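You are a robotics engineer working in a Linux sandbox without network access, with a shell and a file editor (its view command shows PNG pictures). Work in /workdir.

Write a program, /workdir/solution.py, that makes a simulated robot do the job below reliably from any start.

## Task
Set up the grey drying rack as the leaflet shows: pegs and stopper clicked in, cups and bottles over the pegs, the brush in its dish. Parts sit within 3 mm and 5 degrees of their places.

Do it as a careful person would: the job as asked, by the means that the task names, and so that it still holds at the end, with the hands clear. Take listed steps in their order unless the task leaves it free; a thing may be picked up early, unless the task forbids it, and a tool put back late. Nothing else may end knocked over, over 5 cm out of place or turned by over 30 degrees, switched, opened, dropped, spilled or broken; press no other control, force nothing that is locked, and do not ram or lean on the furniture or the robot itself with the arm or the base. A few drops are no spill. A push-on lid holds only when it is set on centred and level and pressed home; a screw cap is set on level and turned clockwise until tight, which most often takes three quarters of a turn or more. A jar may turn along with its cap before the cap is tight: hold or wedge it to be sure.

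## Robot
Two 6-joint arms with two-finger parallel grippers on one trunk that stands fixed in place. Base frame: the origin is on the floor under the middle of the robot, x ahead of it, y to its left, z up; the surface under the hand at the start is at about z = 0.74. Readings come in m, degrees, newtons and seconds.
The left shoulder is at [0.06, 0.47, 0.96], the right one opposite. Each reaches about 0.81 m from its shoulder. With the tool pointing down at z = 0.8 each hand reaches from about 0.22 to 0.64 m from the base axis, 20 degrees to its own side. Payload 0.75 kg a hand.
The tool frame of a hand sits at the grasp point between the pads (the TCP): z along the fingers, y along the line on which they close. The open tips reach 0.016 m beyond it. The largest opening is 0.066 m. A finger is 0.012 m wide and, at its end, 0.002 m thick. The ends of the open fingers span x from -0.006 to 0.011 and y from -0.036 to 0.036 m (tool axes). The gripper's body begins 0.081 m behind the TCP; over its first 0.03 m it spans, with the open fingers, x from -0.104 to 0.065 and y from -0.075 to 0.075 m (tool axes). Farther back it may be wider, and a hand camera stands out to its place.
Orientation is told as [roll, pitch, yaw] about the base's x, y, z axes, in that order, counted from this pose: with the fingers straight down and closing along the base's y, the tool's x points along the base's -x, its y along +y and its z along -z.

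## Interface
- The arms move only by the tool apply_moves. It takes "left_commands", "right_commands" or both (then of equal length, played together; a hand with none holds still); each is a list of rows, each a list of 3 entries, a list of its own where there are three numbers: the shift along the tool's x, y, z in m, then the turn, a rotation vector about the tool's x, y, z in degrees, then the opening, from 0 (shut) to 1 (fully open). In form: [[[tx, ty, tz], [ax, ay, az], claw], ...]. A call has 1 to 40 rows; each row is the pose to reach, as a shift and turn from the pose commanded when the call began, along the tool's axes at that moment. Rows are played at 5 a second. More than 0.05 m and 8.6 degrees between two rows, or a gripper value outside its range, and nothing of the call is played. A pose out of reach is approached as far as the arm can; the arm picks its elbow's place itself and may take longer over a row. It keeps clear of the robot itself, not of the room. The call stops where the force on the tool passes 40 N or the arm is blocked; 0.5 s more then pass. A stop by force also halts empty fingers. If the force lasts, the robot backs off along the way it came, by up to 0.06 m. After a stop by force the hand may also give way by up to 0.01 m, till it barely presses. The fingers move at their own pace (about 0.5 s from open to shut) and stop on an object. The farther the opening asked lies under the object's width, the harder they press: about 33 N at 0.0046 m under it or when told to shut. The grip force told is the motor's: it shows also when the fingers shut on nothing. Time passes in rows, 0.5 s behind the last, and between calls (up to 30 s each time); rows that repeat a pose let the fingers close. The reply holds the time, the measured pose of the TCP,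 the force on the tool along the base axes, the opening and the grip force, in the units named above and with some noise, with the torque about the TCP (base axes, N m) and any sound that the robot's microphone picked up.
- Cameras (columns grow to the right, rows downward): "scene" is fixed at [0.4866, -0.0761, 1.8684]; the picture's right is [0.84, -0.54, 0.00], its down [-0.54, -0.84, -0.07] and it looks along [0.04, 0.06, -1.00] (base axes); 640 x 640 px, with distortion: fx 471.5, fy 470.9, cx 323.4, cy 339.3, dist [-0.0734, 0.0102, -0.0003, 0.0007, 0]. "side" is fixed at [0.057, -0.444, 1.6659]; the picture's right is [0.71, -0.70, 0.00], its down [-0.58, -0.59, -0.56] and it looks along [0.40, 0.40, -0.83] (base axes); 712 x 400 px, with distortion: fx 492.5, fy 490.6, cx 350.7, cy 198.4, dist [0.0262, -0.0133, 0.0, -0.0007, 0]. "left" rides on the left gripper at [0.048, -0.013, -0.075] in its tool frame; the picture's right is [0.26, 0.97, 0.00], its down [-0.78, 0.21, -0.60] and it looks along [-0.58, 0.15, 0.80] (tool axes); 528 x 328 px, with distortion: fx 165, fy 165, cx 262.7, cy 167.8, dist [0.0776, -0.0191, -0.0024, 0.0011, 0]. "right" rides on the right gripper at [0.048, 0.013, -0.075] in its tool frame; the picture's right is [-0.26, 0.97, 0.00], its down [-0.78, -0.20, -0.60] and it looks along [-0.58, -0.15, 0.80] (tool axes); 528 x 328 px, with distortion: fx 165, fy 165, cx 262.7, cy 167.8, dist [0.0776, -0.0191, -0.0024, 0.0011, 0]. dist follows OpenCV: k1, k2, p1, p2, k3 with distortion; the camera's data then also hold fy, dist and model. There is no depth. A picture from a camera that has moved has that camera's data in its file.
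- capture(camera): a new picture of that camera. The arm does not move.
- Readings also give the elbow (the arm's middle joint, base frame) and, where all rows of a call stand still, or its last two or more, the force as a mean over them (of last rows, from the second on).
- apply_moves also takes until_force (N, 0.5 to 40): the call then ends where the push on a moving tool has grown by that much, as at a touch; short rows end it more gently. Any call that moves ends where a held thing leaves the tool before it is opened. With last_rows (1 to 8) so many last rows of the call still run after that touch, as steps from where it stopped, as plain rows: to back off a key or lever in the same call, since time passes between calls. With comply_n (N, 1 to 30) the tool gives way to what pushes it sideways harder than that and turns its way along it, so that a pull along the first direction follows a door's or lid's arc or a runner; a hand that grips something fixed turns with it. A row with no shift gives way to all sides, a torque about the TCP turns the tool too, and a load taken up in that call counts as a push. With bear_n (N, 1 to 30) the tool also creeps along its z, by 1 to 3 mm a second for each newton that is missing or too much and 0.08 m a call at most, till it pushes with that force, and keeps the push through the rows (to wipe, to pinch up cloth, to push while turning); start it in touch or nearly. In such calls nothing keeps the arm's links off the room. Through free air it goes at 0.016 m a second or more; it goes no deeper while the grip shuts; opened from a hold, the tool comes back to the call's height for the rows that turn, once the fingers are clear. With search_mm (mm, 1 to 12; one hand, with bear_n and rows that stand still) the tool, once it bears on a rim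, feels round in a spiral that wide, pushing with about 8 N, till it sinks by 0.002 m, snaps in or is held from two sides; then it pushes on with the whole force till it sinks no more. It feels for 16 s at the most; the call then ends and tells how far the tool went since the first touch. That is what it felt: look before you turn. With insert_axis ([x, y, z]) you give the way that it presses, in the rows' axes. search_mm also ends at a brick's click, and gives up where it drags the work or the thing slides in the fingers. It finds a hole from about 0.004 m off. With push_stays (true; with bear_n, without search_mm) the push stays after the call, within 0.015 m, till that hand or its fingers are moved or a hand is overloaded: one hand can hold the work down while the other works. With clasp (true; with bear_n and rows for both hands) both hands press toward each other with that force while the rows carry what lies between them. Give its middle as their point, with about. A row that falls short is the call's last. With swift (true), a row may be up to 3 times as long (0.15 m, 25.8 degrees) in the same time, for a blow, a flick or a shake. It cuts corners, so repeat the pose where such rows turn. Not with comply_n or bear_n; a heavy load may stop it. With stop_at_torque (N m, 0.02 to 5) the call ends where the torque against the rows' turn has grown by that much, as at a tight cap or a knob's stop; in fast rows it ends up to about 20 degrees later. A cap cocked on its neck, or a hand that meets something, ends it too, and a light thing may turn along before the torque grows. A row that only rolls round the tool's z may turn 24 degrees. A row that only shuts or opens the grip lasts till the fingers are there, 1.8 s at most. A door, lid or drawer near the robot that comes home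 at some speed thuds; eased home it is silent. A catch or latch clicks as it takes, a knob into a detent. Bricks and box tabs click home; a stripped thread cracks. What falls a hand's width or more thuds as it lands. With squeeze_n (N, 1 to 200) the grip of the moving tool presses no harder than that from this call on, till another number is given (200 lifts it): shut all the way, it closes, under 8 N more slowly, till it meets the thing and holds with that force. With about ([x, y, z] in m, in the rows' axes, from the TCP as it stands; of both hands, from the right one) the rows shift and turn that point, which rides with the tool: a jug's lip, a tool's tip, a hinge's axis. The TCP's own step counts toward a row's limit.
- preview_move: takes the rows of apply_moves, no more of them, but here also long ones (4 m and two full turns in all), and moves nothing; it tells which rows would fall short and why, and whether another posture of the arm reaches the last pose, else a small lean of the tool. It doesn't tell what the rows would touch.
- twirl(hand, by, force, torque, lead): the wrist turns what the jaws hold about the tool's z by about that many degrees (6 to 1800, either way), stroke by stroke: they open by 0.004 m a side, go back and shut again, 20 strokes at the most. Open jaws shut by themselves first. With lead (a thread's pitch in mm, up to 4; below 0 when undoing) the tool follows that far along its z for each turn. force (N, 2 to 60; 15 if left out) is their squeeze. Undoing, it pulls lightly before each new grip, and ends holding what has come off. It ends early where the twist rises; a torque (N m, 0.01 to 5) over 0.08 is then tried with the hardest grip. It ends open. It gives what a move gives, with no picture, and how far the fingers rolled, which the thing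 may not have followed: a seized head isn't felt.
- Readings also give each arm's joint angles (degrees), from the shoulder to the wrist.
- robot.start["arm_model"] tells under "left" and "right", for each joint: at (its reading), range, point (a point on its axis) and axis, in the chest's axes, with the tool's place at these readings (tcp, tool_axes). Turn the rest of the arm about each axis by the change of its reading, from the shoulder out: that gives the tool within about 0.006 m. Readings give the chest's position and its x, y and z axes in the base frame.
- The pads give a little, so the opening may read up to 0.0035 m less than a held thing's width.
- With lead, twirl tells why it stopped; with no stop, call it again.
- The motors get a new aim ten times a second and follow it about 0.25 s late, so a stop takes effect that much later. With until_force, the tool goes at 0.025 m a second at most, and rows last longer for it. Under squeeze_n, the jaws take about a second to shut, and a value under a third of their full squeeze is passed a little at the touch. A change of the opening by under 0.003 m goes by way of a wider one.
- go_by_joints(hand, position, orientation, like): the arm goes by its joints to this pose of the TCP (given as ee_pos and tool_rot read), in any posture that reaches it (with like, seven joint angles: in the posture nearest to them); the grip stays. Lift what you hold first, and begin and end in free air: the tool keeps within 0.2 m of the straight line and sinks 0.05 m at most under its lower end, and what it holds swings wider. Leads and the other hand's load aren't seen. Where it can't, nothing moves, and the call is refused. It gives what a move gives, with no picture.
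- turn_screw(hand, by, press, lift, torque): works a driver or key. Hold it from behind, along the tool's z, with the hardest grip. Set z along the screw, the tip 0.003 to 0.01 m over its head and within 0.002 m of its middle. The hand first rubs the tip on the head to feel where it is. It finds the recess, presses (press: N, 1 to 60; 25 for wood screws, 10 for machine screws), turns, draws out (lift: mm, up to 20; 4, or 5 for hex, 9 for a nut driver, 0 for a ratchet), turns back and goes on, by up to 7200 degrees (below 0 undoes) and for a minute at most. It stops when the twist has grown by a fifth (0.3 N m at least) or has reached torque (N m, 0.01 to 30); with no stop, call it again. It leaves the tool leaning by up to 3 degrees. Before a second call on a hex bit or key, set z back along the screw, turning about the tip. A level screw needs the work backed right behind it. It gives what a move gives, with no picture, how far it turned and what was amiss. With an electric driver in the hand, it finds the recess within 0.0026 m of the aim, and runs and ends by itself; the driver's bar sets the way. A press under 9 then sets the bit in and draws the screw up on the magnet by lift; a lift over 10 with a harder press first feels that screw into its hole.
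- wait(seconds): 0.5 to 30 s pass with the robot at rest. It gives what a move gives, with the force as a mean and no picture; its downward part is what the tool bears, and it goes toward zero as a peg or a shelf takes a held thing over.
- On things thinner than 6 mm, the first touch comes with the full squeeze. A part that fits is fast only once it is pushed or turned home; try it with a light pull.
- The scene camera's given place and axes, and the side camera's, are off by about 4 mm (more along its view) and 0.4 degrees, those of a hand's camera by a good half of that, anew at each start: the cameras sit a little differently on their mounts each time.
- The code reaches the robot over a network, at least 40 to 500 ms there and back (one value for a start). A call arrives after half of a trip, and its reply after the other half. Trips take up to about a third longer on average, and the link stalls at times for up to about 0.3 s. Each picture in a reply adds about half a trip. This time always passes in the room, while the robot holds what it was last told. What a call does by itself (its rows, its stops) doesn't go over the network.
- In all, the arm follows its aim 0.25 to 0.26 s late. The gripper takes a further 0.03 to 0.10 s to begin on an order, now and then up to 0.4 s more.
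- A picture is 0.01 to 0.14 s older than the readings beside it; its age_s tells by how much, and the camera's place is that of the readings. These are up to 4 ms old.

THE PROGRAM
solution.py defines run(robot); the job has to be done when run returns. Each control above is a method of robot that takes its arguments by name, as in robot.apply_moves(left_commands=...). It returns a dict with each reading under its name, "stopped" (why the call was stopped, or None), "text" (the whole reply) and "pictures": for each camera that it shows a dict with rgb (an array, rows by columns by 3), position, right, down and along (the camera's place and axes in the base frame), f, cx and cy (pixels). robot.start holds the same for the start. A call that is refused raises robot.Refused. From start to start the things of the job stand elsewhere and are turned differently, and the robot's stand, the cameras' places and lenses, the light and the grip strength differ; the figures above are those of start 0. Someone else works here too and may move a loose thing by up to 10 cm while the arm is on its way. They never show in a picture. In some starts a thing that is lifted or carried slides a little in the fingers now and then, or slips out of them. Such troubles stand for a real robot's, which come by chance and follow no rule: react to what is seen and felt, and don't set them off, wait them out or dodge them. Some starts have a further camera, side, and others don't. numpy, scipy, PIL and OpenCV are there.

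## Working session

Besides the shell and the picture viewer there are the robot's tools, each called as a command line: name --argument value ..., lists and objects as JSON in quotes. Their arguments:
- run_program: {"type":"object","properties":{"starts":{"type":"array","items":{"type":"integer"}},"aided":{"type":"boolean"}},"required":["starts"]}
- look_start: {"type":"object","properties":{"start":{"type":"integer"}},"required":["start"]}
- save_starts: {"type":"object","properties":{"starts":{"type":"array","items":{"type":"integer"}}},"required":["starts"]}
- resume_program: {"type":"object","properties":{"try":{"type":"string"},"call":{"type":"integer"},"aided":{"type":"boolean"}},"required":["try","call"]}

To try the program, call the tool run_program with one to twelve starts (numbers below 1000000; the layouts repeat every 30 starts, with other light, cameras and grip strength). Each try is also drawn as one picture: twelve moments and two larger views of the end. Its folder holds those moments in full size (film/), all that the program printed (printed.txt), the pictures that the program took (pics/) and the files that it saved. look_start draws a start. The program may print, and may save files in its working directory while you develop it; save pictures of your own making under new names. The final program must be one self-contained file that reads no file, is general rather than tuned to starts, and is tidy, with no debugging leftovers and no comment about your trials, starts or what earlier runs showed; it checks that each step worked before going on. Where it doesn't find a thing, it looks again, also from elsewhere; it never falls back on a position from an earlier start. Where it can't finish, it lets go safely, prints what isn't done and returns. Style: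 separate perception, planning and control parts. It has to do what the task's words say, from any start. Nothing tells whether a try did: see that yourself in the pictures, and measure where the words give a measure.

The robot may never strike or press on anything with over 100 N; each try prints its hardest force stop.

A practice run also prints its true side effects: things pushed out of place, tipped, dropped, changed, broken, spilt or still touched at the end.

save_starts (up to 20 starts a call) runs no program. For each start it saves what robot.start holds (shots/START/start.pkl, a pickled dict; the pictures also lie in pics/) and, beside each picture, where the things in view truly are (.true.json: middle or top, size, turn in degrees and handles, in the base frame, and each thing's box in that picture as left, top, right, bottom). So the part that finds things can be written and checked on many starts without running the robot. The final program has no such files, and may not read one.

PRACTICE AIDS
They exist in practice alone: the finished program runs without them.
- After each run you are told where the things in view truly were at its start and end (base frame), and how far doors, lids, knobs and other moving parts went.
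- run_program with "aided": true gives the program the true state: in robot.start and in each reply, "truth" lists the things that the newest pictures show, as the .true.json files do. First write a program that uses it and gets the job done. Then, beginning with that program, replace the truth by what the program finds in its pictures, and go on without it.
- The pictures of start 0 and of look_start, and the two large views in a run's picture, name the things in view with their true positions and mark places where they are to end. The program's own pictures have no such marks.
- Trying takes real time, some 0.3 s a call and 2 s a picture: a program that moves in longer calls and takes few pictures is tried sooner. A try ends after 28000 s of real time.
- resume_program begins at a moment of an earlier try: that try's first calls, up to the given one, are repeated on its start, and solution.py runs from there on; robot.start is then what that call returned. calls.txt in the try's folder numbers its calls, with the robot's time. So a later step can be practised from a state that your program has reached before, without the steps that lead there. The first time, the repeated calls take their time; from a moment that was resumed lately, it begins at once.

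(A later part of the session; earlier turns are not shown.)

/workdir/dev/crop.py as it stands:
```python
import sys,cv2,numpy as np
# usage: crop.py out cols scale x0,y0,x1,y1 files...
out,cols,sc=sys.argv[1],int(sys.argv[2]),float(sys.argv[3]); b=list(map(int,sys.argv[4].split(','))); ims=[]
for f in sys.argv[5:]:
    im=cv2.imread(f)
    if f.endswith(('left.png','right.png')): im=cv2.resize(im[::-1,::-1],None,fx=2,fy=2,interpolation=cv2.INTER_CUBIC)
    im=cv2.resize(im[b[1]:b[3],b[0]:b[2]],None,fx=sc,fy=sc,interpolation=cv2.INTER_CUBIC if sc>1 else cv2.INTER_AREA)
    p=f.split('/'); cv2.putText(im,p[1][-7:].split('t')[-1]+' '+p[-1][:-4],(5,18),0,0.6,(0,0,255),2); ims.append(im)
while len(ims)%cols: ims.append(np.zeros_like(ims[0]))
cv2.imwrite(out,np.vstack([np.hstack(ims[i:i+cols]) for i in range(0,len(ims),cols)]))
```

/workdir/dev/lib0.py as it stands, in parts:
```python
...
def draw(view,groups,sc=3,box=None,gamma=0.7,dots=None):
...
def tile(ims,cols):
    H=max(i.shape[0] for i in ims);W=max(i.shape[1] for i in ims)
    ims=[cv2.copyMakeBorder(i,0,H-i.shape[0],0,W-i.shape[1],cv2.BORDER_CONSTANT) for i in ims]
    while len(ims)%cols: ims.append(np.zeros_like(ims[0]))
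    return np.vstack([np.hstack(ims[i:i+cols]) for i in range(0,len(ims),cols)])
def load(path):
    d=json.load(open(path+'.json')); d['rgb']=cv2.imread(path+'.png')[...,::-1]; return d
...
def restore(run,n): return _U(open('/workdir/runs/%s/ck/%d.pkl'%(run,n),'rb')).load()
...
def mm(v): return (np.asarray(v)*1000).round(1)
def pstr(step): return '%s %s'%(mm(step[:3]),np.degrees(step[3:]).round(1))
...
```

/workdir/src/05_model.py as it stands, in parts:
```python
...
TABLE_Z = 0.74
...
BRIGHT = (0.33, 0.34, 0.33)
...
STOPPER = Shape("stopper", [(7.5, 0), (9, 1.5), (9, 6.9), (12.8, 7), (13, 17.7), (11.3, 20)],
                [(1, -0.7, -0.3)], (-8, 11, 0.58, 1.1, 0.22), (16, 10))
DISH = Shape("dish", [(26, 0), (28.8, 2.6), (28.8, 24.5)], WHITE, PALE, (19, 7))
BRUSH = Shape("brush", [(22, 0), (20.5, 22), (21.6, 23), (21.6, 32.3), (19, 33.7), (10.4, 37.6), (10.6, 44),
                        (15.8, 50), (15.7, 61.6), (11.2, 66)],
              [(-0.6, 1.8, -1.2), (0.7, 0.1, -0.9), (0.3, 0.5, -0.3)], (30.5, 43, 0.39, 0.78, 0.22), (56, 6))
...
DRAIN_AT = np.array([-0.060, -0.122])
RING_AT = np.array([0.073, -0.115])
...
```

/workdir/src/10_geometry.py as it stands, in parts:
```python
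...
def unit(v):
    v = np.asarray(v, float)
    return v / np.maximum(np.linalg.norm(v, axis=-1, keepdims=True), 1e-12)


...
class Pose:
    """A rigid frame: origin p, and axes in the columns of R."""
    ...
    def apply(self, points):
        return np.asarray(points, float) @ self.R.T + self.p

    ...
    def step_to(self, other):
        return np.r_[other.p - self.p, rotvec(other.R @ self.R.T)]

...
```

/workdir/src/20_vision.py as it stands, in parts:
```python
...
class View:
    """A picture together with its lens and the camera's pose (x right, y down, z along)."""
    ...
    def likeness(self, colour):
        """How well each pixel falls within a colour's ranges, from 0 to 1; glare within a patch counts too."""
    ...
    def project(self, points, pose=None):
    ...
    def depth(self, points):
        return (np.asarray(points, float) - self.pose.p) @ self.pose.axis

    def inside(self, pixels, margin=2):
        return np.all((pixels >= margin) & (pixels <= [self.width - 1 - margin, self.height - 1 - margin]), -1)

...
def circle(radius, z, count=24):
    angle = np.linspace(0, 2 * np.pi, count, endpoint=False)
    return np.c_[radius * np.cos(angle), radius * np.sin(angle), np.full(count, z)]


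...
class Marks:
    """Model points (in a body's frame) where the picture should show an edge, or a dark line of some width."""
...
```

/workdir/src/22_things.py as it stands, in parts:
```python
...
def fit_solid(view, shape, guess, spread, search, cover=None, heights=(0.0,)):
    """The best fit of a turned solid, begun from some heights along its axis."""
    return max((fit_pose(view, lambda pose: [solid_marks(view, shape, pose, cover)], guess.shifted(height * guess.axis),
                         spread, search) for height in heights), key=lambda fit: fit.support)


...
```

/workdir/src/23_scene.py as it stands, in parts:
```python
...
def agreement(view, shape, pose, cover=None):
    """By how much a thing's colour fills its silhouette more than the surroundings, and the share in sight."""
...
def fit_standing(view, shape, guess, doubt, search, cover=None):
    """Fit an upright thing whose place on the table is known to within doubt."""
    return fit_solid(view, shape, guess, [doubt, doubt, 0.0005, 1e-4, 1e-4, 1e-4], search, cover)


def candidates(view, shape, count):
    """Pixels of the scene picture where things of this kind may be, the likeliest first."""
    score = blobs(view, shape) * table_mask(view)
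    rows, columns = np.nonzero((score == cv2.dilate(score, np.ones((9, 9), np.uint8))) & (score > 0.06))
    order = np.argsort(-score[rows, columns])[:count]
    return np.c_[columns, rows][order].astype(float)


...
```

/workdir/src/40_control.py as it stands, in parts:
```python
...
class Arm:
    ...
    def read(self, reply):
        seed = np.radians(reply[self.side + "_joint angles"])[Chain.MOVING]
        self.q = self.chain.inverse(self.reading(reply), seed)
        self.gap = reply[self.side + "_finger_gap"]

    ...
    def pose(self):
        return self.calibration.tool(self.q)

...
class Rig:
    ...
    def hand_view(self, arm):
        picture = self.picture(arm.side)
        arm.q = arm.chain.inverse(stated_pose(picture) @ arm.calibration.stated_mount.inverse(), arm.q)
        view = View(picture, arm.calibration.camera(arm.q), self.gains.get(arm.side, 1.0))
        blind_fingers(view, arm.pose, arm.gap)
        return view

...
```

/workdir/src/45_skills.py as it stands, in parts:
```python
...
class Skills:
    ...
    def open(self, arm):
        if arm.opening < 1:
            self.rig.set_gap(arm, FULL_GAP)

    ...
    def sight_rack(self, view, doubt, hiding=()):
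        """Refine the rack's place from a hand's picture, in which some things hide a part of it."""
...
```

View /workdir/tmp/a.png

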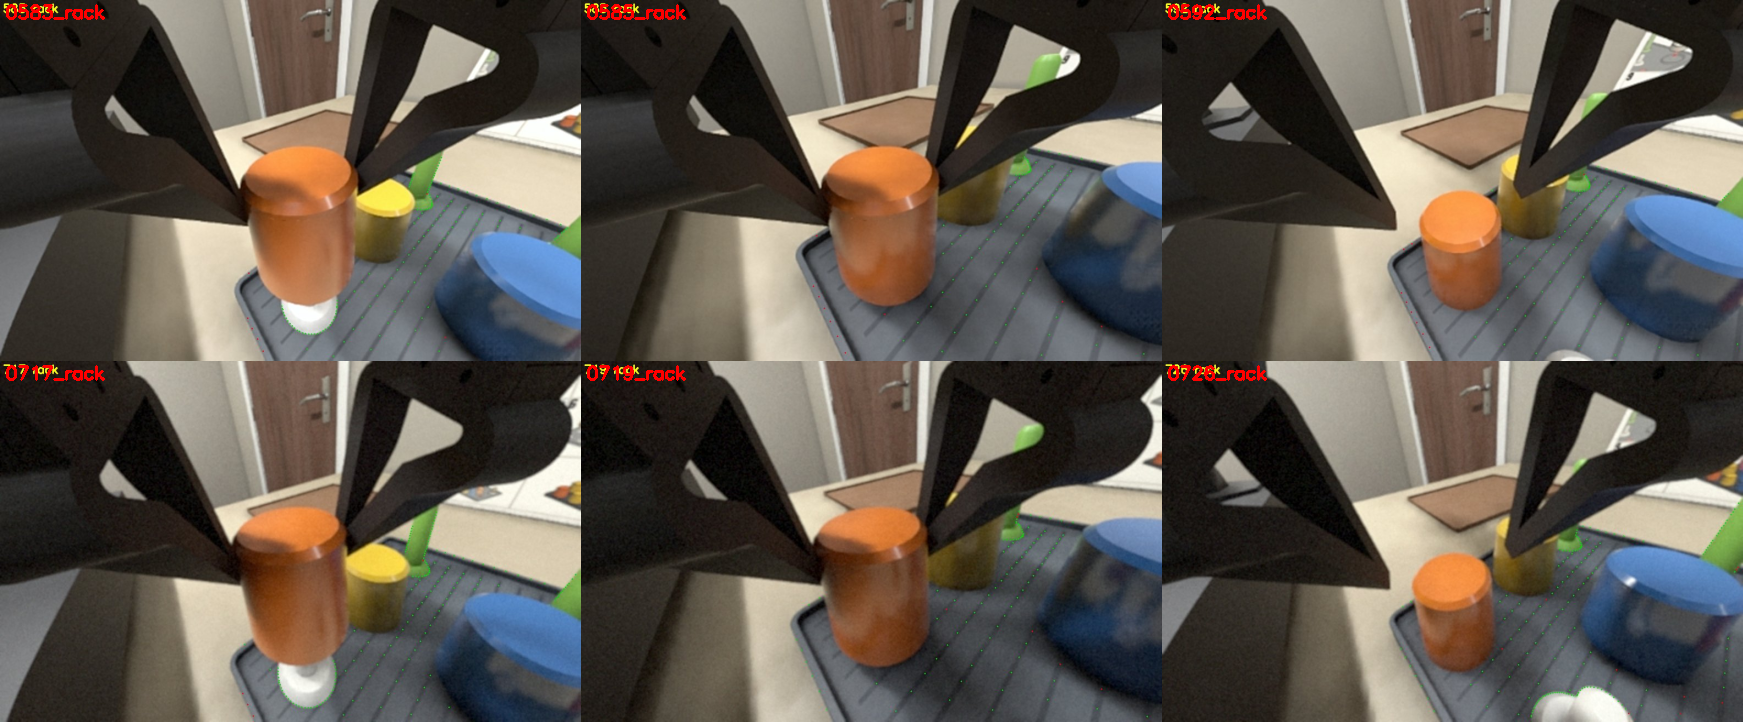

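```bash
cd /workdir && python - <<'E'
import re,glob,numpy as np
np.set_printoptions(precision=1,suppress=True,linewidth=200)
def vec(s): return [np.array(x.replace(',',' ').split(),float) for x in re.findall(r'\[([^\]]*)\]',s)]
for f in sorted(glob.glob('runs/011*/log.txt')):
    d={}; 
    for l in open(f):
        if 'PLAN' in l: name=l.split('PLAN ')[1].split(' [')[0]+(' L' if 'left' in l else ' R')
        if 'at grasp' in l: a=vec(l)[0]
        if ' gap ' in l and 'expected' in l: d.setdefault(name.split()[-2]+name[-2:],[]).append(vec(l)[0]-a)
    print(f[5:15],{k:(len(v),round(float(np.mean(np.linalg.norm(v,axis=1))),1)) for k,v in d.items()})
E
grep -h "set down" runs/011_start{0,7}/log.txt | cut -c1-100 | sed -n '22,62p'; sed -n 175,224p runs/011_start0/log.txt | grep -v "take\|survey\|held\|rack seen\|at grasp" | cut -c1-150
```

```text
011_start0 {'dish L': (1, 2.4), 'dish R': (15, 1.1), 'brush L': (1, 0.4), 'brush R': (4, 1.6), 'peg L': (8, 1.6), 'stopper L': (1, 0.4), 'cup R': (6, 0.9), 'bottle R': (6, 1.3)}
011_start3 {'dish L': (1, 0.5)}
011_start4 {'dish L': (1, 1.9), 'dish R': (9, 1.6), 'brush L': (1, 0.6), 'brush R': (3, 1.0), 'peg L': (8, 0.7), 'stopper L': (1, 0.4), 'cup R': (7, 1.1), 'bottle R': (6, 1.2)}
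011_start5 {'dish L': (1, 1.5), 'dish R': (13, 1.4), 'brush L': (1, 1.2), 'brush R': (2, 1.4), 'peg L': (8, 1.4), 'stopper L': (2, 1.3), 'cup R': (10, 1.1), 'bottle R': (6, 1.2)}
011_start6 {'dish L': (1, 1.8)}
011_start7 {'dish L': (1, 1.1), 'dish R': (4, 0.7), 'brush L': (1, 2.2), 'brush R': (4, 1.1), 'peg L': (8, 1.5), 'stopper L': (1, 1.9), 'cup R': (10, 1.2), 'bottle R': (6, 1.2)}
 597 1033.5 set down [ 0.1 -0.1  1.8] [-0.2  0.1  0.2] [-7.1, -5.8, 6.6]
 598 1034.8 set down [0.4 0.1 0.7] [-0.   0.   0.1] [-0.6, -1.0, 11.2]
 618 1071.4 set down [ 0.3 -0.7  0.7] [-0.3  0.2  0.1] [-2.1, -4.6, 2.5]
 640 1113.0 set down [ 0.1 -0.4 -0.1] [-0.2 -0.1  0. ] [6.3, 9.9, -4.7]
 658 1144.8 set down [-0.3  0.6  0.1] [ 0.   0.2 -0. ] [2.2, 2.9, 3.8]
 683 1187.7 set down [ 0.1 -0.7 -0.6] [-0.1  0.   0. ] [0.6, 0.1, -2.2]
 702 1224.8 set down [0.1 0.1 1. ] [-0.1 -0.1 -0.1] [0.9, 3.0, 3.4]
 722 1262.8 set down [ 0.8 -0.3 -0.3] [-0.2  0.  -0.2] [-3.9, -10.5, 2.7]
 741 1295.2 set down [ 0.3 -0.4  1.4] [-0.1  0.3  0. ] [-4.0, -4.0, 3.5]
 742 1296.5 set down [2.9 1.8 0.8] [ 0.7 -0.7 -0.1] [7.5, 5.8, 8.9]
 760 1321.5 set down [ 0.4 -0.5  1. ] [-0.   0.2 -0.2] [-5.1, -4.0, 2.0]
 761 1322.8 set down [1.3 0.5 1. ] [ 0.2 -0.3 -0.1] [1.6, 1.6, 7.2]
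 777 1345.2 set down [-0.7  0.1  1.2] [0.1 0.2 0.2] [-9.0, -8.8, 2.7]
 778 1346.5 set down [-0.8  0.5  1.1] [-0.   0.1 -0. ] [-8.3, -7.5, 8.6]
 797 1390.6 set down [0.5 0.5 0.4] [-0.2 -0.1  0.2] [-2.4, -0.5, 2.4]
 815 1437.8 set down [ 1.3 -0.1  1.1] [ 0.  -0.1 -0.2] [2.1, 0.3, 2.8]
 816 1439.1 set down [1.2 0.3 0.3] [-0.  -0.4  0.1] [3.3, 1.9, 3.5]
 837 1489.5 set down [0.2 0.5 0.5] [ 0.3 -0.3  0. ] [1.8, 1.4, 2.9]
 856 1537.7 set down [ 1.6 -0.9  1.3] [-0.  -0.1 -0.3] [2.6, 0.8, 3.2]
 857 1539.1 set down [ 1.2 -0.3  0.6] [-0.2 -0.3 -0.1] [1.2, 0.9, 5.0]
 876 1587.1 set down [-0.9  0.5  0.5] [-0.3  0.2 -0.1] [-12.8, -4.0, 3.0]
 896 1636.8 set down [ 0.  -0.5  0.3] [-0.2 -0.1  0.3] [1.4, 1.2, 1.7]
  59   97.6 set down [-0.6  0.6 -0.4] [-0.1  0.1  0.1] [-2.5, 2.1, 2.9]
  76  126.7 set down [ 0.3 -0.8  0.8] [-0.2 -0.1 -0.2] [-3.1, -3.7, 2.5]
  93  157.1 set down [ 0.2  0.5 -0.6] [ 0.1 -0.  -0.1] [-0.2, 2.0, 2.6]
 109  186.4 set down [0.2 1.1 0.3] [ 0.1 -0.   0.4] [1.2, 0.7, 5.8]
 372  588.7 set down [ 0.2 -0.5  0.2] [ 0.   0.1 -0.1] [-6.3, -6.3, 3.4]
 387  604.2 set down [ 0.1 -0.2  1.1] [ 0.2 -0.1 -0.2] [-7.5, -7.0, 2.9]
 388  605.2 set down [0.2 0.2 0.8] [-0.1 -0.2  0.1] [-9.5, -10.1, 7.1]
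 403  620.5 set down [-0.2  0.2  0.4] [ 0.2 -0.  -0.3] [-4.6, -4.5, 2.1]
 420  646.5 set down [0.1 0.3 0.9] [-0.  -0.1  0. ] [-11.6, -20.3, 4.3]
 437  675.4 set down [-0.4 -0.   0.9] [-0.1  0.1 -0. ] [-7.4, -11.9, 3.8]
 453  698.3 set down [ 0.7 -0.   1.2] [-0.1  0.   0.2] [0.2, 0.4, 3.6]
 454  699.3 set down [ 1.2  0.7 -0.2] [ 0.3 -0.1 -0.2] [1.5, 1.1, 5.2]
 473  727.1 set down [1.1 0.8 1. ] [ 0.2 -0.  -0.5] [-1.3, -3.8, 0.6]
 484  738.5 set down [-0.5  0.5  1.3] [0.2 0.4 0.2] [5.7, 15.3, -7.3]
 485  739.8 set down [0.6 0.1 1.3] [-0.1 -0.1 -0.3] [-1.6, -5.6, 3.3]
 503  758.7 set down [-0.4 -0.1  1.1] [-0.1  0.1 -0.2] [-7.6, -17.1, 4.1]
 504  759.8 set down [-0.2  0.6  1. ] [ 0.1  0.  -0.1] [-8.4, -17.4, 5.9]
 516  772.6 set down [0.1 0.3 1.4] [0.1 0.  0. ] [5.1, 13.7, -7.6]
 517  773.6 set down [-0.1  0.2  1.2] [-0.  -0.   0.1] [0.5, 0.8, 2.7]
 277  530.1 PLAN tall peg [657.9 343.2 744. ] left 20 18 -48 cost 0.5
 282  543.8 gap 15.6 expected 15.9 [-0.4 -0.2  2.3] [-0.1  0.1  0.1]
 290  557.5 started [-0.4 -0.2 10.5] [-0.3  0.  -0.1] [-4.8, 5.5, 3.2]
 291  559.1 started [-0.5 -0.   7.6] [-0.4 -0.3 -0.1] [5.9, -7.0, 5.5]
 296  567.7 press -3.0 [0. 0. 0.] [-0.3  0.4  5.4] [-0.3 -0.2  0. ] [2.3, -1.5, 6.1] 20.6
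 297  569.3 press 2.0 [ 0.1 -0.2  0. ] [ 0.1 -0.1  4.6] [-0.6 -0.5  0.1] [-2.8, 2.7, 9.0] 20.6
 298  571.1 press 7.0 [ 0.1 -0.2  0. ] [ 0.9 -1.   3.6] [-1.2 -1.1  0.1] [4.5, -5.7, 12.4] 20.6
 299  573.1 press 11.0 [-0.4  0.4  0. ] [ 0.8 -0.8  3.4] [-1.4 -1.2  0.1] [-0.1, -1.1, 12.3] 20.6
 300  575.2    reply apply_moves None ['heard: snap']
 300  575.2 press 15.0 [-0.8  0.8  0. ] [ 0.1  0.3 -0.4] [-1.7 -1.5  0.2] [0.8, -0.9, 11.4] 21.2
 303  581.3 CHECKPOINT 303 step 7
 304  581.3 PLAN tall peg [660.4 421.2 744. ] left 20 -5 -41 cost 0.0
 310  596.4 gap 15.8 expected 15.9 [ 0.7 -0.8 -0.9] [-0.  -0.3 -0.4]
 317  608.7 started [-1.5  0.3  7.9] [-0.1 -0.2  0.2] [-3.3, 2.8, 6.4]
 321  615.7 press -3.0 [0. 0. 0.] [-0.6  0.8  5.9] [-0.2 -0.3 -0.1] [0.2, -0.5, 5.8] 20.8
 322  617.2 press 2.0 [ 0.3 -0.4  0. ] [0.3 0.1 4.7] [-0.6 -0.7  0.2] [-0.7, 1.6, 9.2] 20.8
 323  618.9 press 7.0 [ 0.2 -0.4  0. ] [0.4 0.1 3.8] [-0.8 -1.2 -0.1] [1.9, -0.9, 13.7] 20.8
 324  620.8    reply apply_moves None ['heard: snap']
 324  620.8 press 11.0 [-0.  -0.5  0. ] [-0.6  0.6 -0. ] [-1.  -1.3  0.1] [-0.4, -0.4, 11.0] 20.8
 327  626.5 CHECKPOINT 327 step 8
 328  626.5 PLAN stopper [586.6 345.  744. ] left 25 -13 -65 cost 0.4
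 335  639.7 gap 24.4 expected 25.9 [ 0.6 -0.3  0.7] [ 0.1 -0.1 -0.3]
 342  655.1 started [-1.1 -1.   4.6] [-0.3 -0.1 -0. ] [0.5, -2.0, 4.6]
 347  664.0 press -3.0 [0. 0. 0.] [0.8 0.3 9.6] [-0.4 -0.4  0.2] [2.0, -2.3, 3.8] 8.6
 348  665.8    reply apply_moves None ['heard: snap']
 348  665.8 press 2.0 [-0.4 -0.2  0. ] [0.  1.2 4.9] [-0.5 -0.5  0.1] [4.4, -7.9, 6.9] 8.6
 351  670.6 CHECKPOINT 351 step 9
```

```bash
cd /workdir && ls runs/011_start3/pics | tail -8 | tr '\n' ' '; ls runs/011_start4/pics | grep scene.png | head -12 | tr '\n' ' '; python dev/crop.py tmp/a.png 3 1.6 100,110,440,480 $(ls runs/011_start3/pics/*scene.png | tail -1) $(ls runs/011_start6/pics/*scene.png | tail -1) $(ls runs/011_start4/pics/*scene.png | sed -n 12p)
```

```text
090_scene.json 090_scene.png 091_scene.json 091_scene.png 092_scene.json 092_scene.png 093_scene.json 093_scene.png 000_scene.png 003_scene.png 004_scene.png 029_scene.png 054_scene.png 055_scene.png 056_scene.png 077_scene.png 078_scene.png 096_scene.png 097_scene.png 098_scene.png 
```

View /workdir/tmp/a.png

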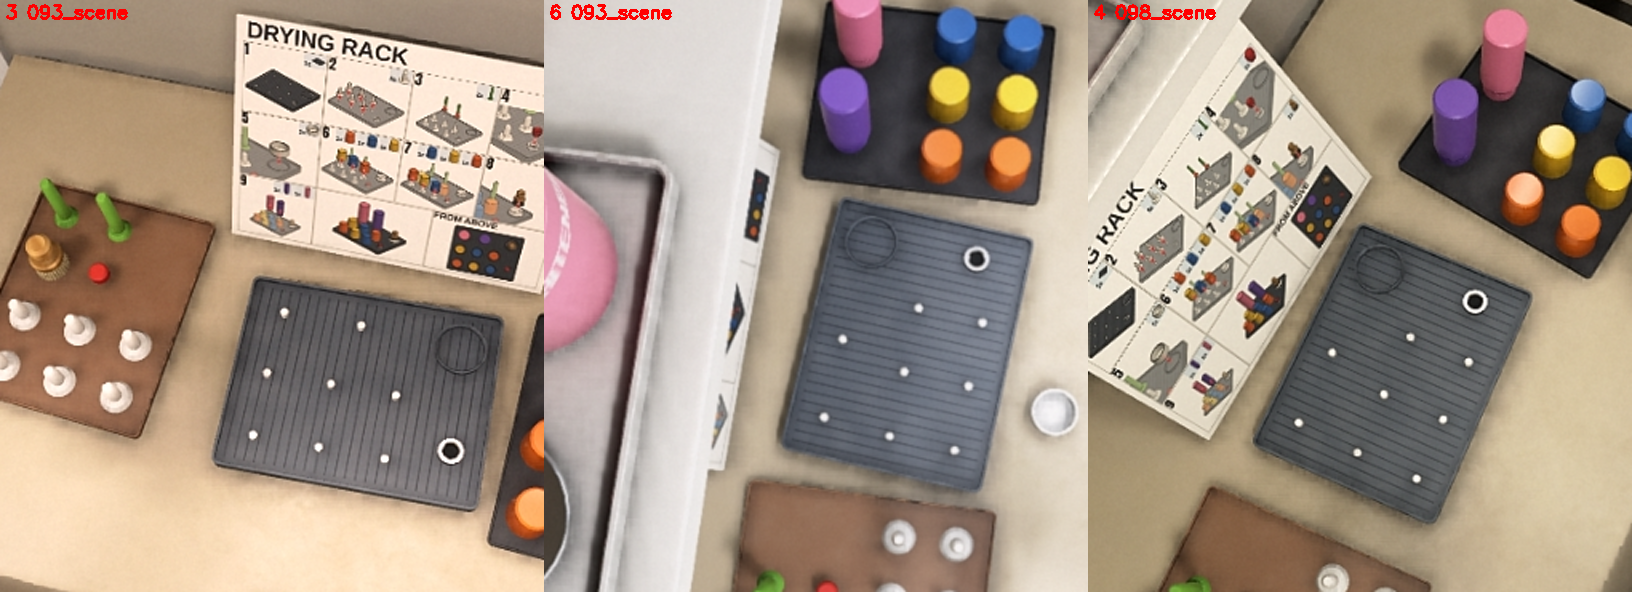

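```bash
cd /workdir && cat > tmp/t2.py <<'E'
exec(open('dev/lib0.py').read())
ims=[]
for s,pic,xy in ((3,'093',(0.222,0.054)),(6,'093',(0.341,0.072)),(4,'098',None)):
    j=restore('011_start%d'%s,44); v=View(load(f'runs/011_start{s}/pics/{pic}_scene'),gains=j.rig.gains['scene'])
    sh=DISH if xy else BRUSH
    print(s,v.pose.p,j.rig.gains['scene'],candidates(v,sh,6).tolist())
    if xy:
        fit=fit_standing(v,sh,Pose([*xy,TABLE_Z]),0.02,9); print(mm(fit.pose.p),fit.support,agreement(v,sh,fit.pose),v.project(fit.pose.p))
        c=v.project(fit.pose.p).astype(int); hsv=cv2.cvtColor(v.rgb/255,cv2.COLOR_RGB2HSV); print(hsv[c[1],c[0]-24:c[0]+25:4].T)
    ims+=[draw(v,[],1,gamma=1),np.dstack([v.likeness(sh.colour)*255]*3).astype(np.uint8)]
cv2.imwrite('tmp/a.png',cv2.resize(tile(ims[::2]+ims[1::2],3),None,fx=.8,fy=.8,interpolation=cv2.INTER_AREA))
E
python tmp/t2.py
```

```text
3 [ 0.21 -0.06  1.84] [0.8  0.89 0.93] [[432.0, 279.0], [366.0, 266.0], [172.0, 358.0], [184.0, 325.0], [101.0, 338.0], [114.0, 306.0]]
[223.2  56.1 740. ] 1.0 (0.7216567993164062, 1.0) [265.04 501.75]
[[ 48.48  49.48 173.62 153.41 179.14 182.45 182.27 184.67 185.21 188.54  42.05  40.99  47.44]
 [  0.15   0.16   0.09   0.03   0.03   0.1    0.1    0.11   0.08   0.08   0.16   0.18   0.16]
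 [  0.75   0.73   0.87   0.76   0.8    0.88   0.88   0.89   0.87   0.86   0.58   0.63   0.72]]
6 [0.52 0.17 1.83] [0.79 0.8  0.77] [[358.0, 449.0], [322.0, 445.0], [316.0, 485.0], [312.0, 525.0], [353.0, 489.0], [347.0, 529.0]]
[338.2  72.9 740. ] 1.0 (0.5111633539199829, 1.0) [417.72 367.55]
[[44.81 45.36 45.28 61.66 81.38 82.   73.07 79.19 86.71 73.71 52.34 44.62 45.39]
 [ 0.16  0.17  0.17  0.04  0.03  0.03  0.03  0.03  0.03  0.03  0.05  0.12  0.12]
 [ 0.65  0.62  0.46  0.74  0.72  0.76  0.76  0.76  0.7   0.55  0.75  0.7   0.72]]
4 [0.39 0.22 1.86] [0.92 0.96 1.01] [[182.0, 528.0], [249.0, 250.0], [423.0, 239.0], [399.0, 215.0]]
```

View /workdir/tmp/a.png

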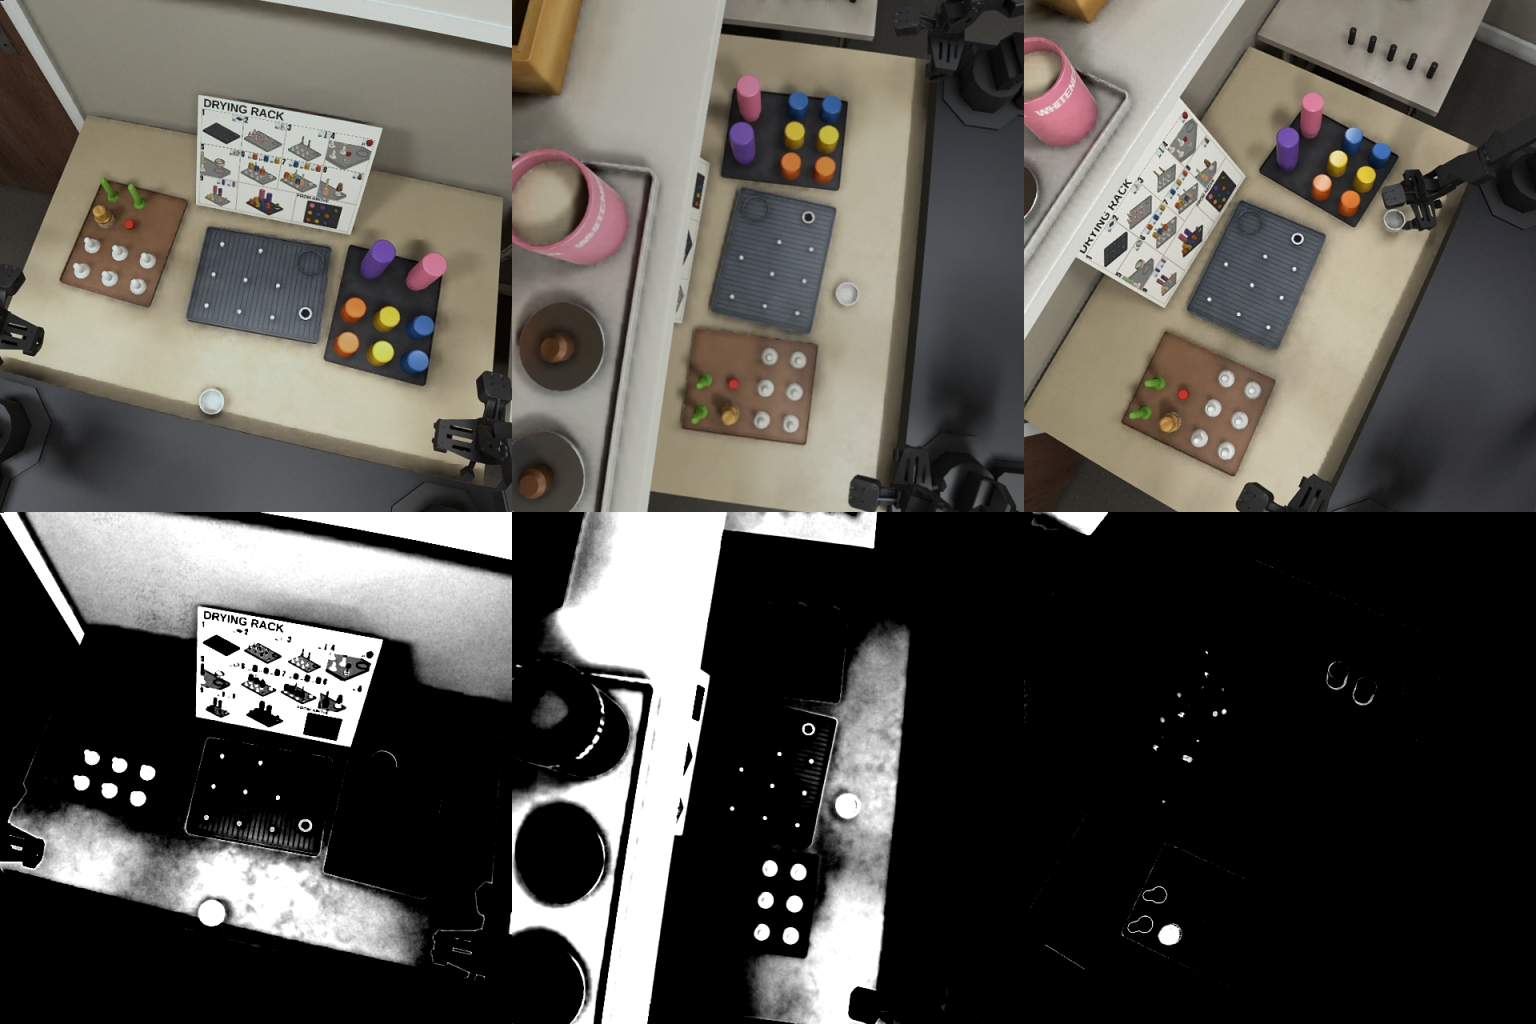

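```bash
cd /workdir && awk '$1>=330 && $1<=400' runs/011_start5/log.txt | grep -v "CHECK\|survey\|at grasp\|located\|in recov" | cut -c1-130; grep -h "held" runs/011_start*/log.txt | python -c "
import sys,re,numpy as np
for l in sys.stdin:
    v=[np.array(x.split(),float) for x in re.findall(r'\[([^\]]*)\]',l)]; s=float(l.split(']')[2].split()[0])
    if np.linalg.norm(v[0])>2.2 or np.linalg.norm(v[1])>2.5 or s<0.65: print(l[:110].rstrip())
"; grep -h "reply" runs/011_start*/log.txt | sed 's/.*reply//' | sort | uniq -c | sort -rn | cut -c1-200 | head
```

```text
 330  558.9    reply apply_moves None ['heard: snap']
 330  558.9 press 15.0 [-1.7 -0.1  0. ] [ 0.5  0.3 -2.1] [-1.2 -1.4  0.3] [-1.6, 2.5, 15.2] 21.1
 334  564.3 PLAN stopper [602.2 369.8 744. ] left 25 -10 -65 cost 0.1
 336  569.1 take stopper [0.5 2.1 0.3] 0.92 58 0.98
 338  571.8 take stopper [0.2 0.2 0.4] 0.76 56 0.88
 340  575.0 gap 24.5 expected 25.9 [1.6 0.5 0.5] [-0.1 -0.2  0.1]
 343  584.1 held [-0.3  1.4  0.4] [-0.3 -0.2  0. ] 0.76 38 gap 24.5
 343  584.1 rack seen [-1.2 -0.3 -0.3] [-0.1  0.  -0.1] 0.93 196
 345  586.0 held [-0.1  0.2  0.3] [-0.1 -0.1 -0. ] 0.82 40 gap 24.5
 345  586.0 rack seen [ 0.4 -0.1 -0.7] [-0.1  0.   0. ] 0.85 185
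 348  589.9 started [ 1.2 -1.2  7.4] [-0.2 -0.4 -0.4] [1.0, -3.4, 6.9]
 349  591.2 started [ 1.1 -1.2  6.9] [-0.3 -0.4 -0.4] [3.0, -6.3, 11.4]
 350  592.8 started [ 0.9 -0.6  6.4] [-0.7 -0.3  0.1] [-1.0, 0.7, 11.8]
 353  595.8 held [-0.1  0.  -0. ] [-0. -0. -0.] 0.72 34 gap 24.5
 353  595.8 rack seen [-0.6 -0.1 -0.6] [-0.1  0.  -0. ] 0.93 199
 355  598.0 held [-0.1 -0.1 -0. ] [0. 0. 0.] 0.69 33 gap 24.5
 355  598.0 rack seen [ 0.1  0.1 -0.4] [-0.1  0.  -0. ] 0.92 192
 360  604.5 started [0.3 0.2 5.6] [-0.2 -0.2 -0.1] [0.3, -0.2, 5.5]
 361  605.8 started [0.5 0.4 5.1] [-0.3 -0.3 -0.1] [4.2, -9.1, 8.0]
 362  607.3 started [0.4 0.5 5. ] [-0.6 -0.4 -0.1] [2.1, -6.0, 10.7]
 363  608.9 TROUBLE the stopper does not go on
 365  616.7 held [-0.  -0.   0.1] [-0. -0. -0.] 0.59 29 gap 24.5
 366  619.0 set down [-0.6 -1.1  0.7] [-0.1  0.4 -0.2] [-10.8, 1.8, 4.3]
 374  627.9 PLAN stopper [602.2 367.8 744. ] left 25 -11 -65 cost 0.1
 376  634.5 take stopper [2.6 2.4 0.3] 0.89 57 0.98
 379  638.3 take stopper [0.1 0.4 0.4] 0.70 52 0.85
 380  640.4 gap 24.7 expected 25.9 [ 0.  -0.9  1.9] [-0.2 -0.1  0.2]
 383  649.6 held [-0.6  1.9  0.8] [-1.1 -0.3 -0. ] 0.77 41 gap 24.5
 383  649.6 rack seen [-0.4  0.  -0.3] [-0.1  0.  -0. ] 0.93 199
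 385  651.5 held [0.  0.1 0.1] [-0.  -0.1  0. ] 0.74 39 gap 24.5
 385  651.5 rack seen [ 0.8 -0.1 -0.6] [-0.1  0.   0. ] 0.90 200
 386  653.3 started [-0.4  1.7  1.9] [ 0.4  0.2 -0.1] [-4.7, 12.5, 4.2]
 391  661.1 press -3.0 [0. 0. 0.] [0.2 0.3 7. ] [-0.5 -0.3  0.1] [2.9, -4.2, 3.5] 7.2
 392  662.6 press 2.0 [-0.1 -0.2  0. ] [-1.2  1.2  2.5] [-0.6 -0.3  0.2] [1.8, -4.2, 3.9] 7.2
 393  664.2    reply apply_moves None ['heard: snap']
 393  664.2 press 7.0 [ 0.5 -0.8  0. ] [-0.3 -0.   1.3] [-0.8 -0.2  0.1] [-4.0, 7.2, 5.3] 7.2
 397  668.1 PLAN dish [ 309.9 -267.6  740. ] right 15 39 42 cost 0.1
 400  678.3 take dish [ 0.  -1.  -0.4] 0.87 103 0.59
 471  851.3 held [0.6 0.6 0.4] [ 1.6 -2.5  0. ] 1.00 117 gap 56.6
 503  896.0 held [ 0.1 -0.   0.3] [ 1.1 -2.4  0. ] 0.99 115 gap 56.4
 558  978.6 held [0.4 0.3 0.5] [ 1.4 -2.5 -0. ] 1.00 119 gap 56.4
 573  999.1 held [0.4 0.2 0.5] [ 1.  -2.6 -0. ] 1.00 115 gap 56.4
 613 1062.6 held [-2.8 -4.2 -2.9] [-0.2  1.7  0. ] 0.89 139 gap 48.8
 754 1312.7 held [-0.9 -0.9  0.8] [-0.2 -0.3 -0. ] 0.51 61 gap 30.2
 772 1337.8 held [-0.2  0.3  0.9] [ 0.4  0.2 -0. ] 0.50 58 gap 30.2
 812 1426.4 held [1.1 1.9 0.7] [-0.  -0.3  0. ] 1.00 137 gap 54.4
 853 1526.1 held [0.1 1.9 1.3] [ 0.2  0.  -0. ] 0.97 135 gap 54.4
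 873 1575.8 held [-0.4  2.   1. ] [ 0.3  0.3 -0. ] 0.98 138 gap 54.4
 875 1584.4 held [ 4.8 -1.6 -3.6] [-0.6 -2.6  0. ] 0.92 123 gap 54.2
  74  146.2 held [1.6 1.4 1.1] [ 0.3 -0.5 -0. ] 0.88 102 gap 55.1
 299  567.2 held [-2.3  1.4  3. ] [-0.6  0.1 -0. ] 0.91 97 gap 15.9
 356  670.2 held [0.1 0.1 0.5] [-0.1 -0.1  0. ] 0.62 30 gap 24.4
 487  863.2 held [-0.1 -0.2  0.1] [ 1.2 -2.6  0. ] 1.00 119 gap 55.1
 506  888.0 held [-0.1 -0.3 -0.2] [ 1.3 -2.8  0. ] 0.98 114 gap 54.9
 718 1264.8 held [1.6 1.9 0.6] [-0.  -0.6  0. ] 0.99 141 gap 55.4
 779 1409.5 held [1.6 1.4 0.7] [-0.  -0.7  0. ] 0.99 139 gap 55.1
 365  616.7 held [-0.  -0.   0.1] [-0. -0. -0.] 0.59 29 gap 24.5
 610  944.8 held [ 0.8  0.3 -0.2] [ 1.2 -2.6  0. ] 1.00 114 gap 56.6
 834 1273.8 held [ 0.  -0.  -0.3] [-0.2 -0.1  0. ] 0.61 71 gap 30.5
 853 1307.3 held [2. 3. 1.] [ 0.2 -0.6  0. ] 0.90 125 gap 55.0
 875 1354.7 held [0.3 2.2 0.3] [ 0.4 -0.  -0. ] 0.90 128 gap 55.0
 916 1445.2 held [0.8 2.2 0.4] [ 0.5 -0.5  0. ] 0.99 144 gap 55.2
 937 1491.1 held [0.6 2.5 0.2] [ 0.5 -0.2 -0. ] 0.94 131 gap 54.7
 958 1537.5 held [1.1 3.  0.2] [ 0.6 -0.3 -0. ] 0.95 137 gap 55.2
  91  154.0 held [ 1.2 -1.5 -1.6] [0.6 0.4 0. ] 0.85 102 gap 30.2
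 330  532.2 held [ 0.3  0.5 -2.8] [-0.1  0.1 -0. ] 0.61 35 gap 24.4
 339  541.9 held [-0.2 -0.   0.1] [0. 0. 0.] 0.62 35 gap 24.4
 450  694.0 held [1.9 1.9 0. ] [ 0.6  0.1 -0. ] 0.98 133 gap 51.5
 603  887.9 held [0.5 0.7 0.5] [ 0.6  0.3 -0. ] 0.62 71 gap 30.2
 637  933.6 held [1.1 2.7 1.3] [ 0.5 -0.1 -0. ] 0.96 141 gap 54.7
 694 1054.9 held [0.9 2.  0.5] [ 0.4 -0.1 -0. ] 0.96 142 gap 54.5
 733 1142.5 held [ 2.2 -1.2 -4. ] [-0.4 -1.1 -0. ] 0.86 118 gap 54.3
     36  apply_moves None ['heard: snap']
```

```bash
cd /workdir && cat >> dev/lib0.py <<'E'
def pic_of(run,call):
    """picture file taken by capture call number `call`"""
    caps=[int(l.split()[0]) for l in open(f'/workdir/runs/{run}/calls.txt') if 'capture' in l]
    fs=sorted({f[:-5] for f in glob.glob(f'/workdir/runs/{run}/pics/*.json') if not f.split('/')[-1].startswith('000') and 'true' not in f},key=lambda f:int(f.split('/')[-1].split('_')[0]))
    return fs,caps
E
python - <<'E'
exec(open('/workdir/dev/lib0.py').read())
fs,caps=pic_of('011_start0',372); print(len(fs),len(caps),[f.split('/')[-1] for f in fs[:6]],caps[:6],[f.split('/')[-1] for f in fs[-3:]],caps[-3:])
E
head -8 runs/011_start0/calls.txt; cat runs/011_start0/pics/005_left.json 2>/dev/null | head -c 600
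```

```text
240 240 ['003_scene', '004_scene', '006_left', '009_left', '011_left', '014_left'] [3, 4, 6, 8, 10, 12] ['937_right', '939_right', '945_scene'] [892, 894, 900]
1 1.9 s go_by_joints
2 4.1 s go_by_joints
3 4.5 s capture
4 5.2 s capture
5 8.8 s apply_moves
6 9.3 s capture
7 13.3 s apply_moves
8 13.7 s capture
```

```bash
cd /workdir && tail -8 dev/lib0.py && python - <<'E'
import re
p='dev/lib0.py'; s=open(p).read()
s=s[:s.index('def pic_of(run,call):')]+'''def pic_of(run,call):
    """picture file taken by capture call number `call`"""
    caps=[int(l.split()[0]) for l in open(f'/workdir/runs/{run}/calls.txt') if 'capture' in l]
    fs=sorted({f[:-5] for f in glob.glob(f'/workdir/runs/{run}/pics/*.json') if not f.split('/')[-1].startswith('000') and 'true' not in f},key=lambda f:int(f.split('/')[-1].split('_')[0]))
    return fs[caps.index(call)]
def view_at(job,run,call,gap=0.066):
    f=pic_of(run,call); p=load(f)
    if f.endswith('scene'): return View(p,gains=job.rig.gains['scene'])
    arm=job.rig.left if f.endswith('left') else job.rig.right
    job.rig.picture=lambda c:p; arm.gap=gap; arm.q=arm.chain.rest.copy()
    return job.rig.hand_view(arm)
'''
open(p,'w').write(s)
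E
cat > tmp/t2.py <<'E'
exec(open('dev/lib0.py').read())
ims=[]
for run,ck,call in (('011_start0',351,365),('011_start4',None,None),('011_start5',None,None),('011_start7',None,None)):
    L=open(f'runs/{run}/log.txt').read().split('\n')
    i=[k for k,l in enumerate(L) if 'step 9' in l][0]; ck=int(L[i].split()[0]); call=int([l for l in L[i:] if 'held' in l][0].split()[0])
    j=restore(run,ck); v=view_at(j,run,call,0.056); w=j.world
    j.skills.sight_rack(v,0.004,[(DISH,(w.rack@Pose([*RING_AT,0.024])))])
    i=[k for k,l in enumerate(L) if 'step 12' in l][0]; ck=int(L[i].split()[0]); call2=int([l for l in L[i:] if 'result' in l][0].split()[0])
    g=[]
    for r,z in ((0.030,0.006),(0.033,0.006),(0.033,0)):
        P=circle(r,z,60)+[*RING_AT,0]; g.append(Marks(v,w.rack,P,unit(circle(r,0,60)),[BRIGHT]))
    c=v.project(w.rack.apply([*RING_AT,0])); ims.append(draw(v,g,4,(c[0]-55,c[1]-60,c[0]+55,c[1]+45),0.5))
    # stopper height in pictures that show it
    for l in L:
        if 'rack seen' in l and int(l.split()[0])>call-1 and int(l.split()[0])<call2+70:
            n=int(l.split()[0]); v=view_at(j,run,n); place=w.rack@Pose([*DRAIN_AT,0.001])
            if v.inside(v.project(place.p),25) and v.depth(place.p)>0.03:
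                f=fit_solid(v,STOPPER,place,[.0007,.0007,.004,1e-4,1e-4,1e-4],6,None,(0,.004))
                if f.count>25: print(run,n,pstr(place.step_to(f.pose)),round(f.support,2),f.count)
cv2.imwrite('tmp/a.png',tile(ims,4))
E
python tmp/t2.py | grep -v "^rack seen" | head -30
```

```text
def mm(v): return (np.asarray(v)*1000).round(1)
def pstr(step): return '%s %s'%(mm(step[:3]),np.degrees(step[3:]).round(1))
def shot(*a): pass
def pic_of(run,call):
    """picture file taken by capture call number `call`"""
    caps=[int(l.split()[0]) for l in open(f'/workdir/runs/{run}/calls.txt') if 'capture' in l]
    fs=sorted({f[:-5] for f in glob.glob(f'/workdir/runs/{run}/pics/*.json') if not f.split('/')[-1].startswith('000') and 'true' not in f},key=lambda f:int(f.split('/')[-1].split('_')[0]))
    return fs,caps
011_start0 720 [-0.5 -0.3  1.2] [-0. -0. -0.] 0.89 71
011_start0 725 [-0.1 -0.4  0.8] [ 0. -0.  0.] 0.87 55
```

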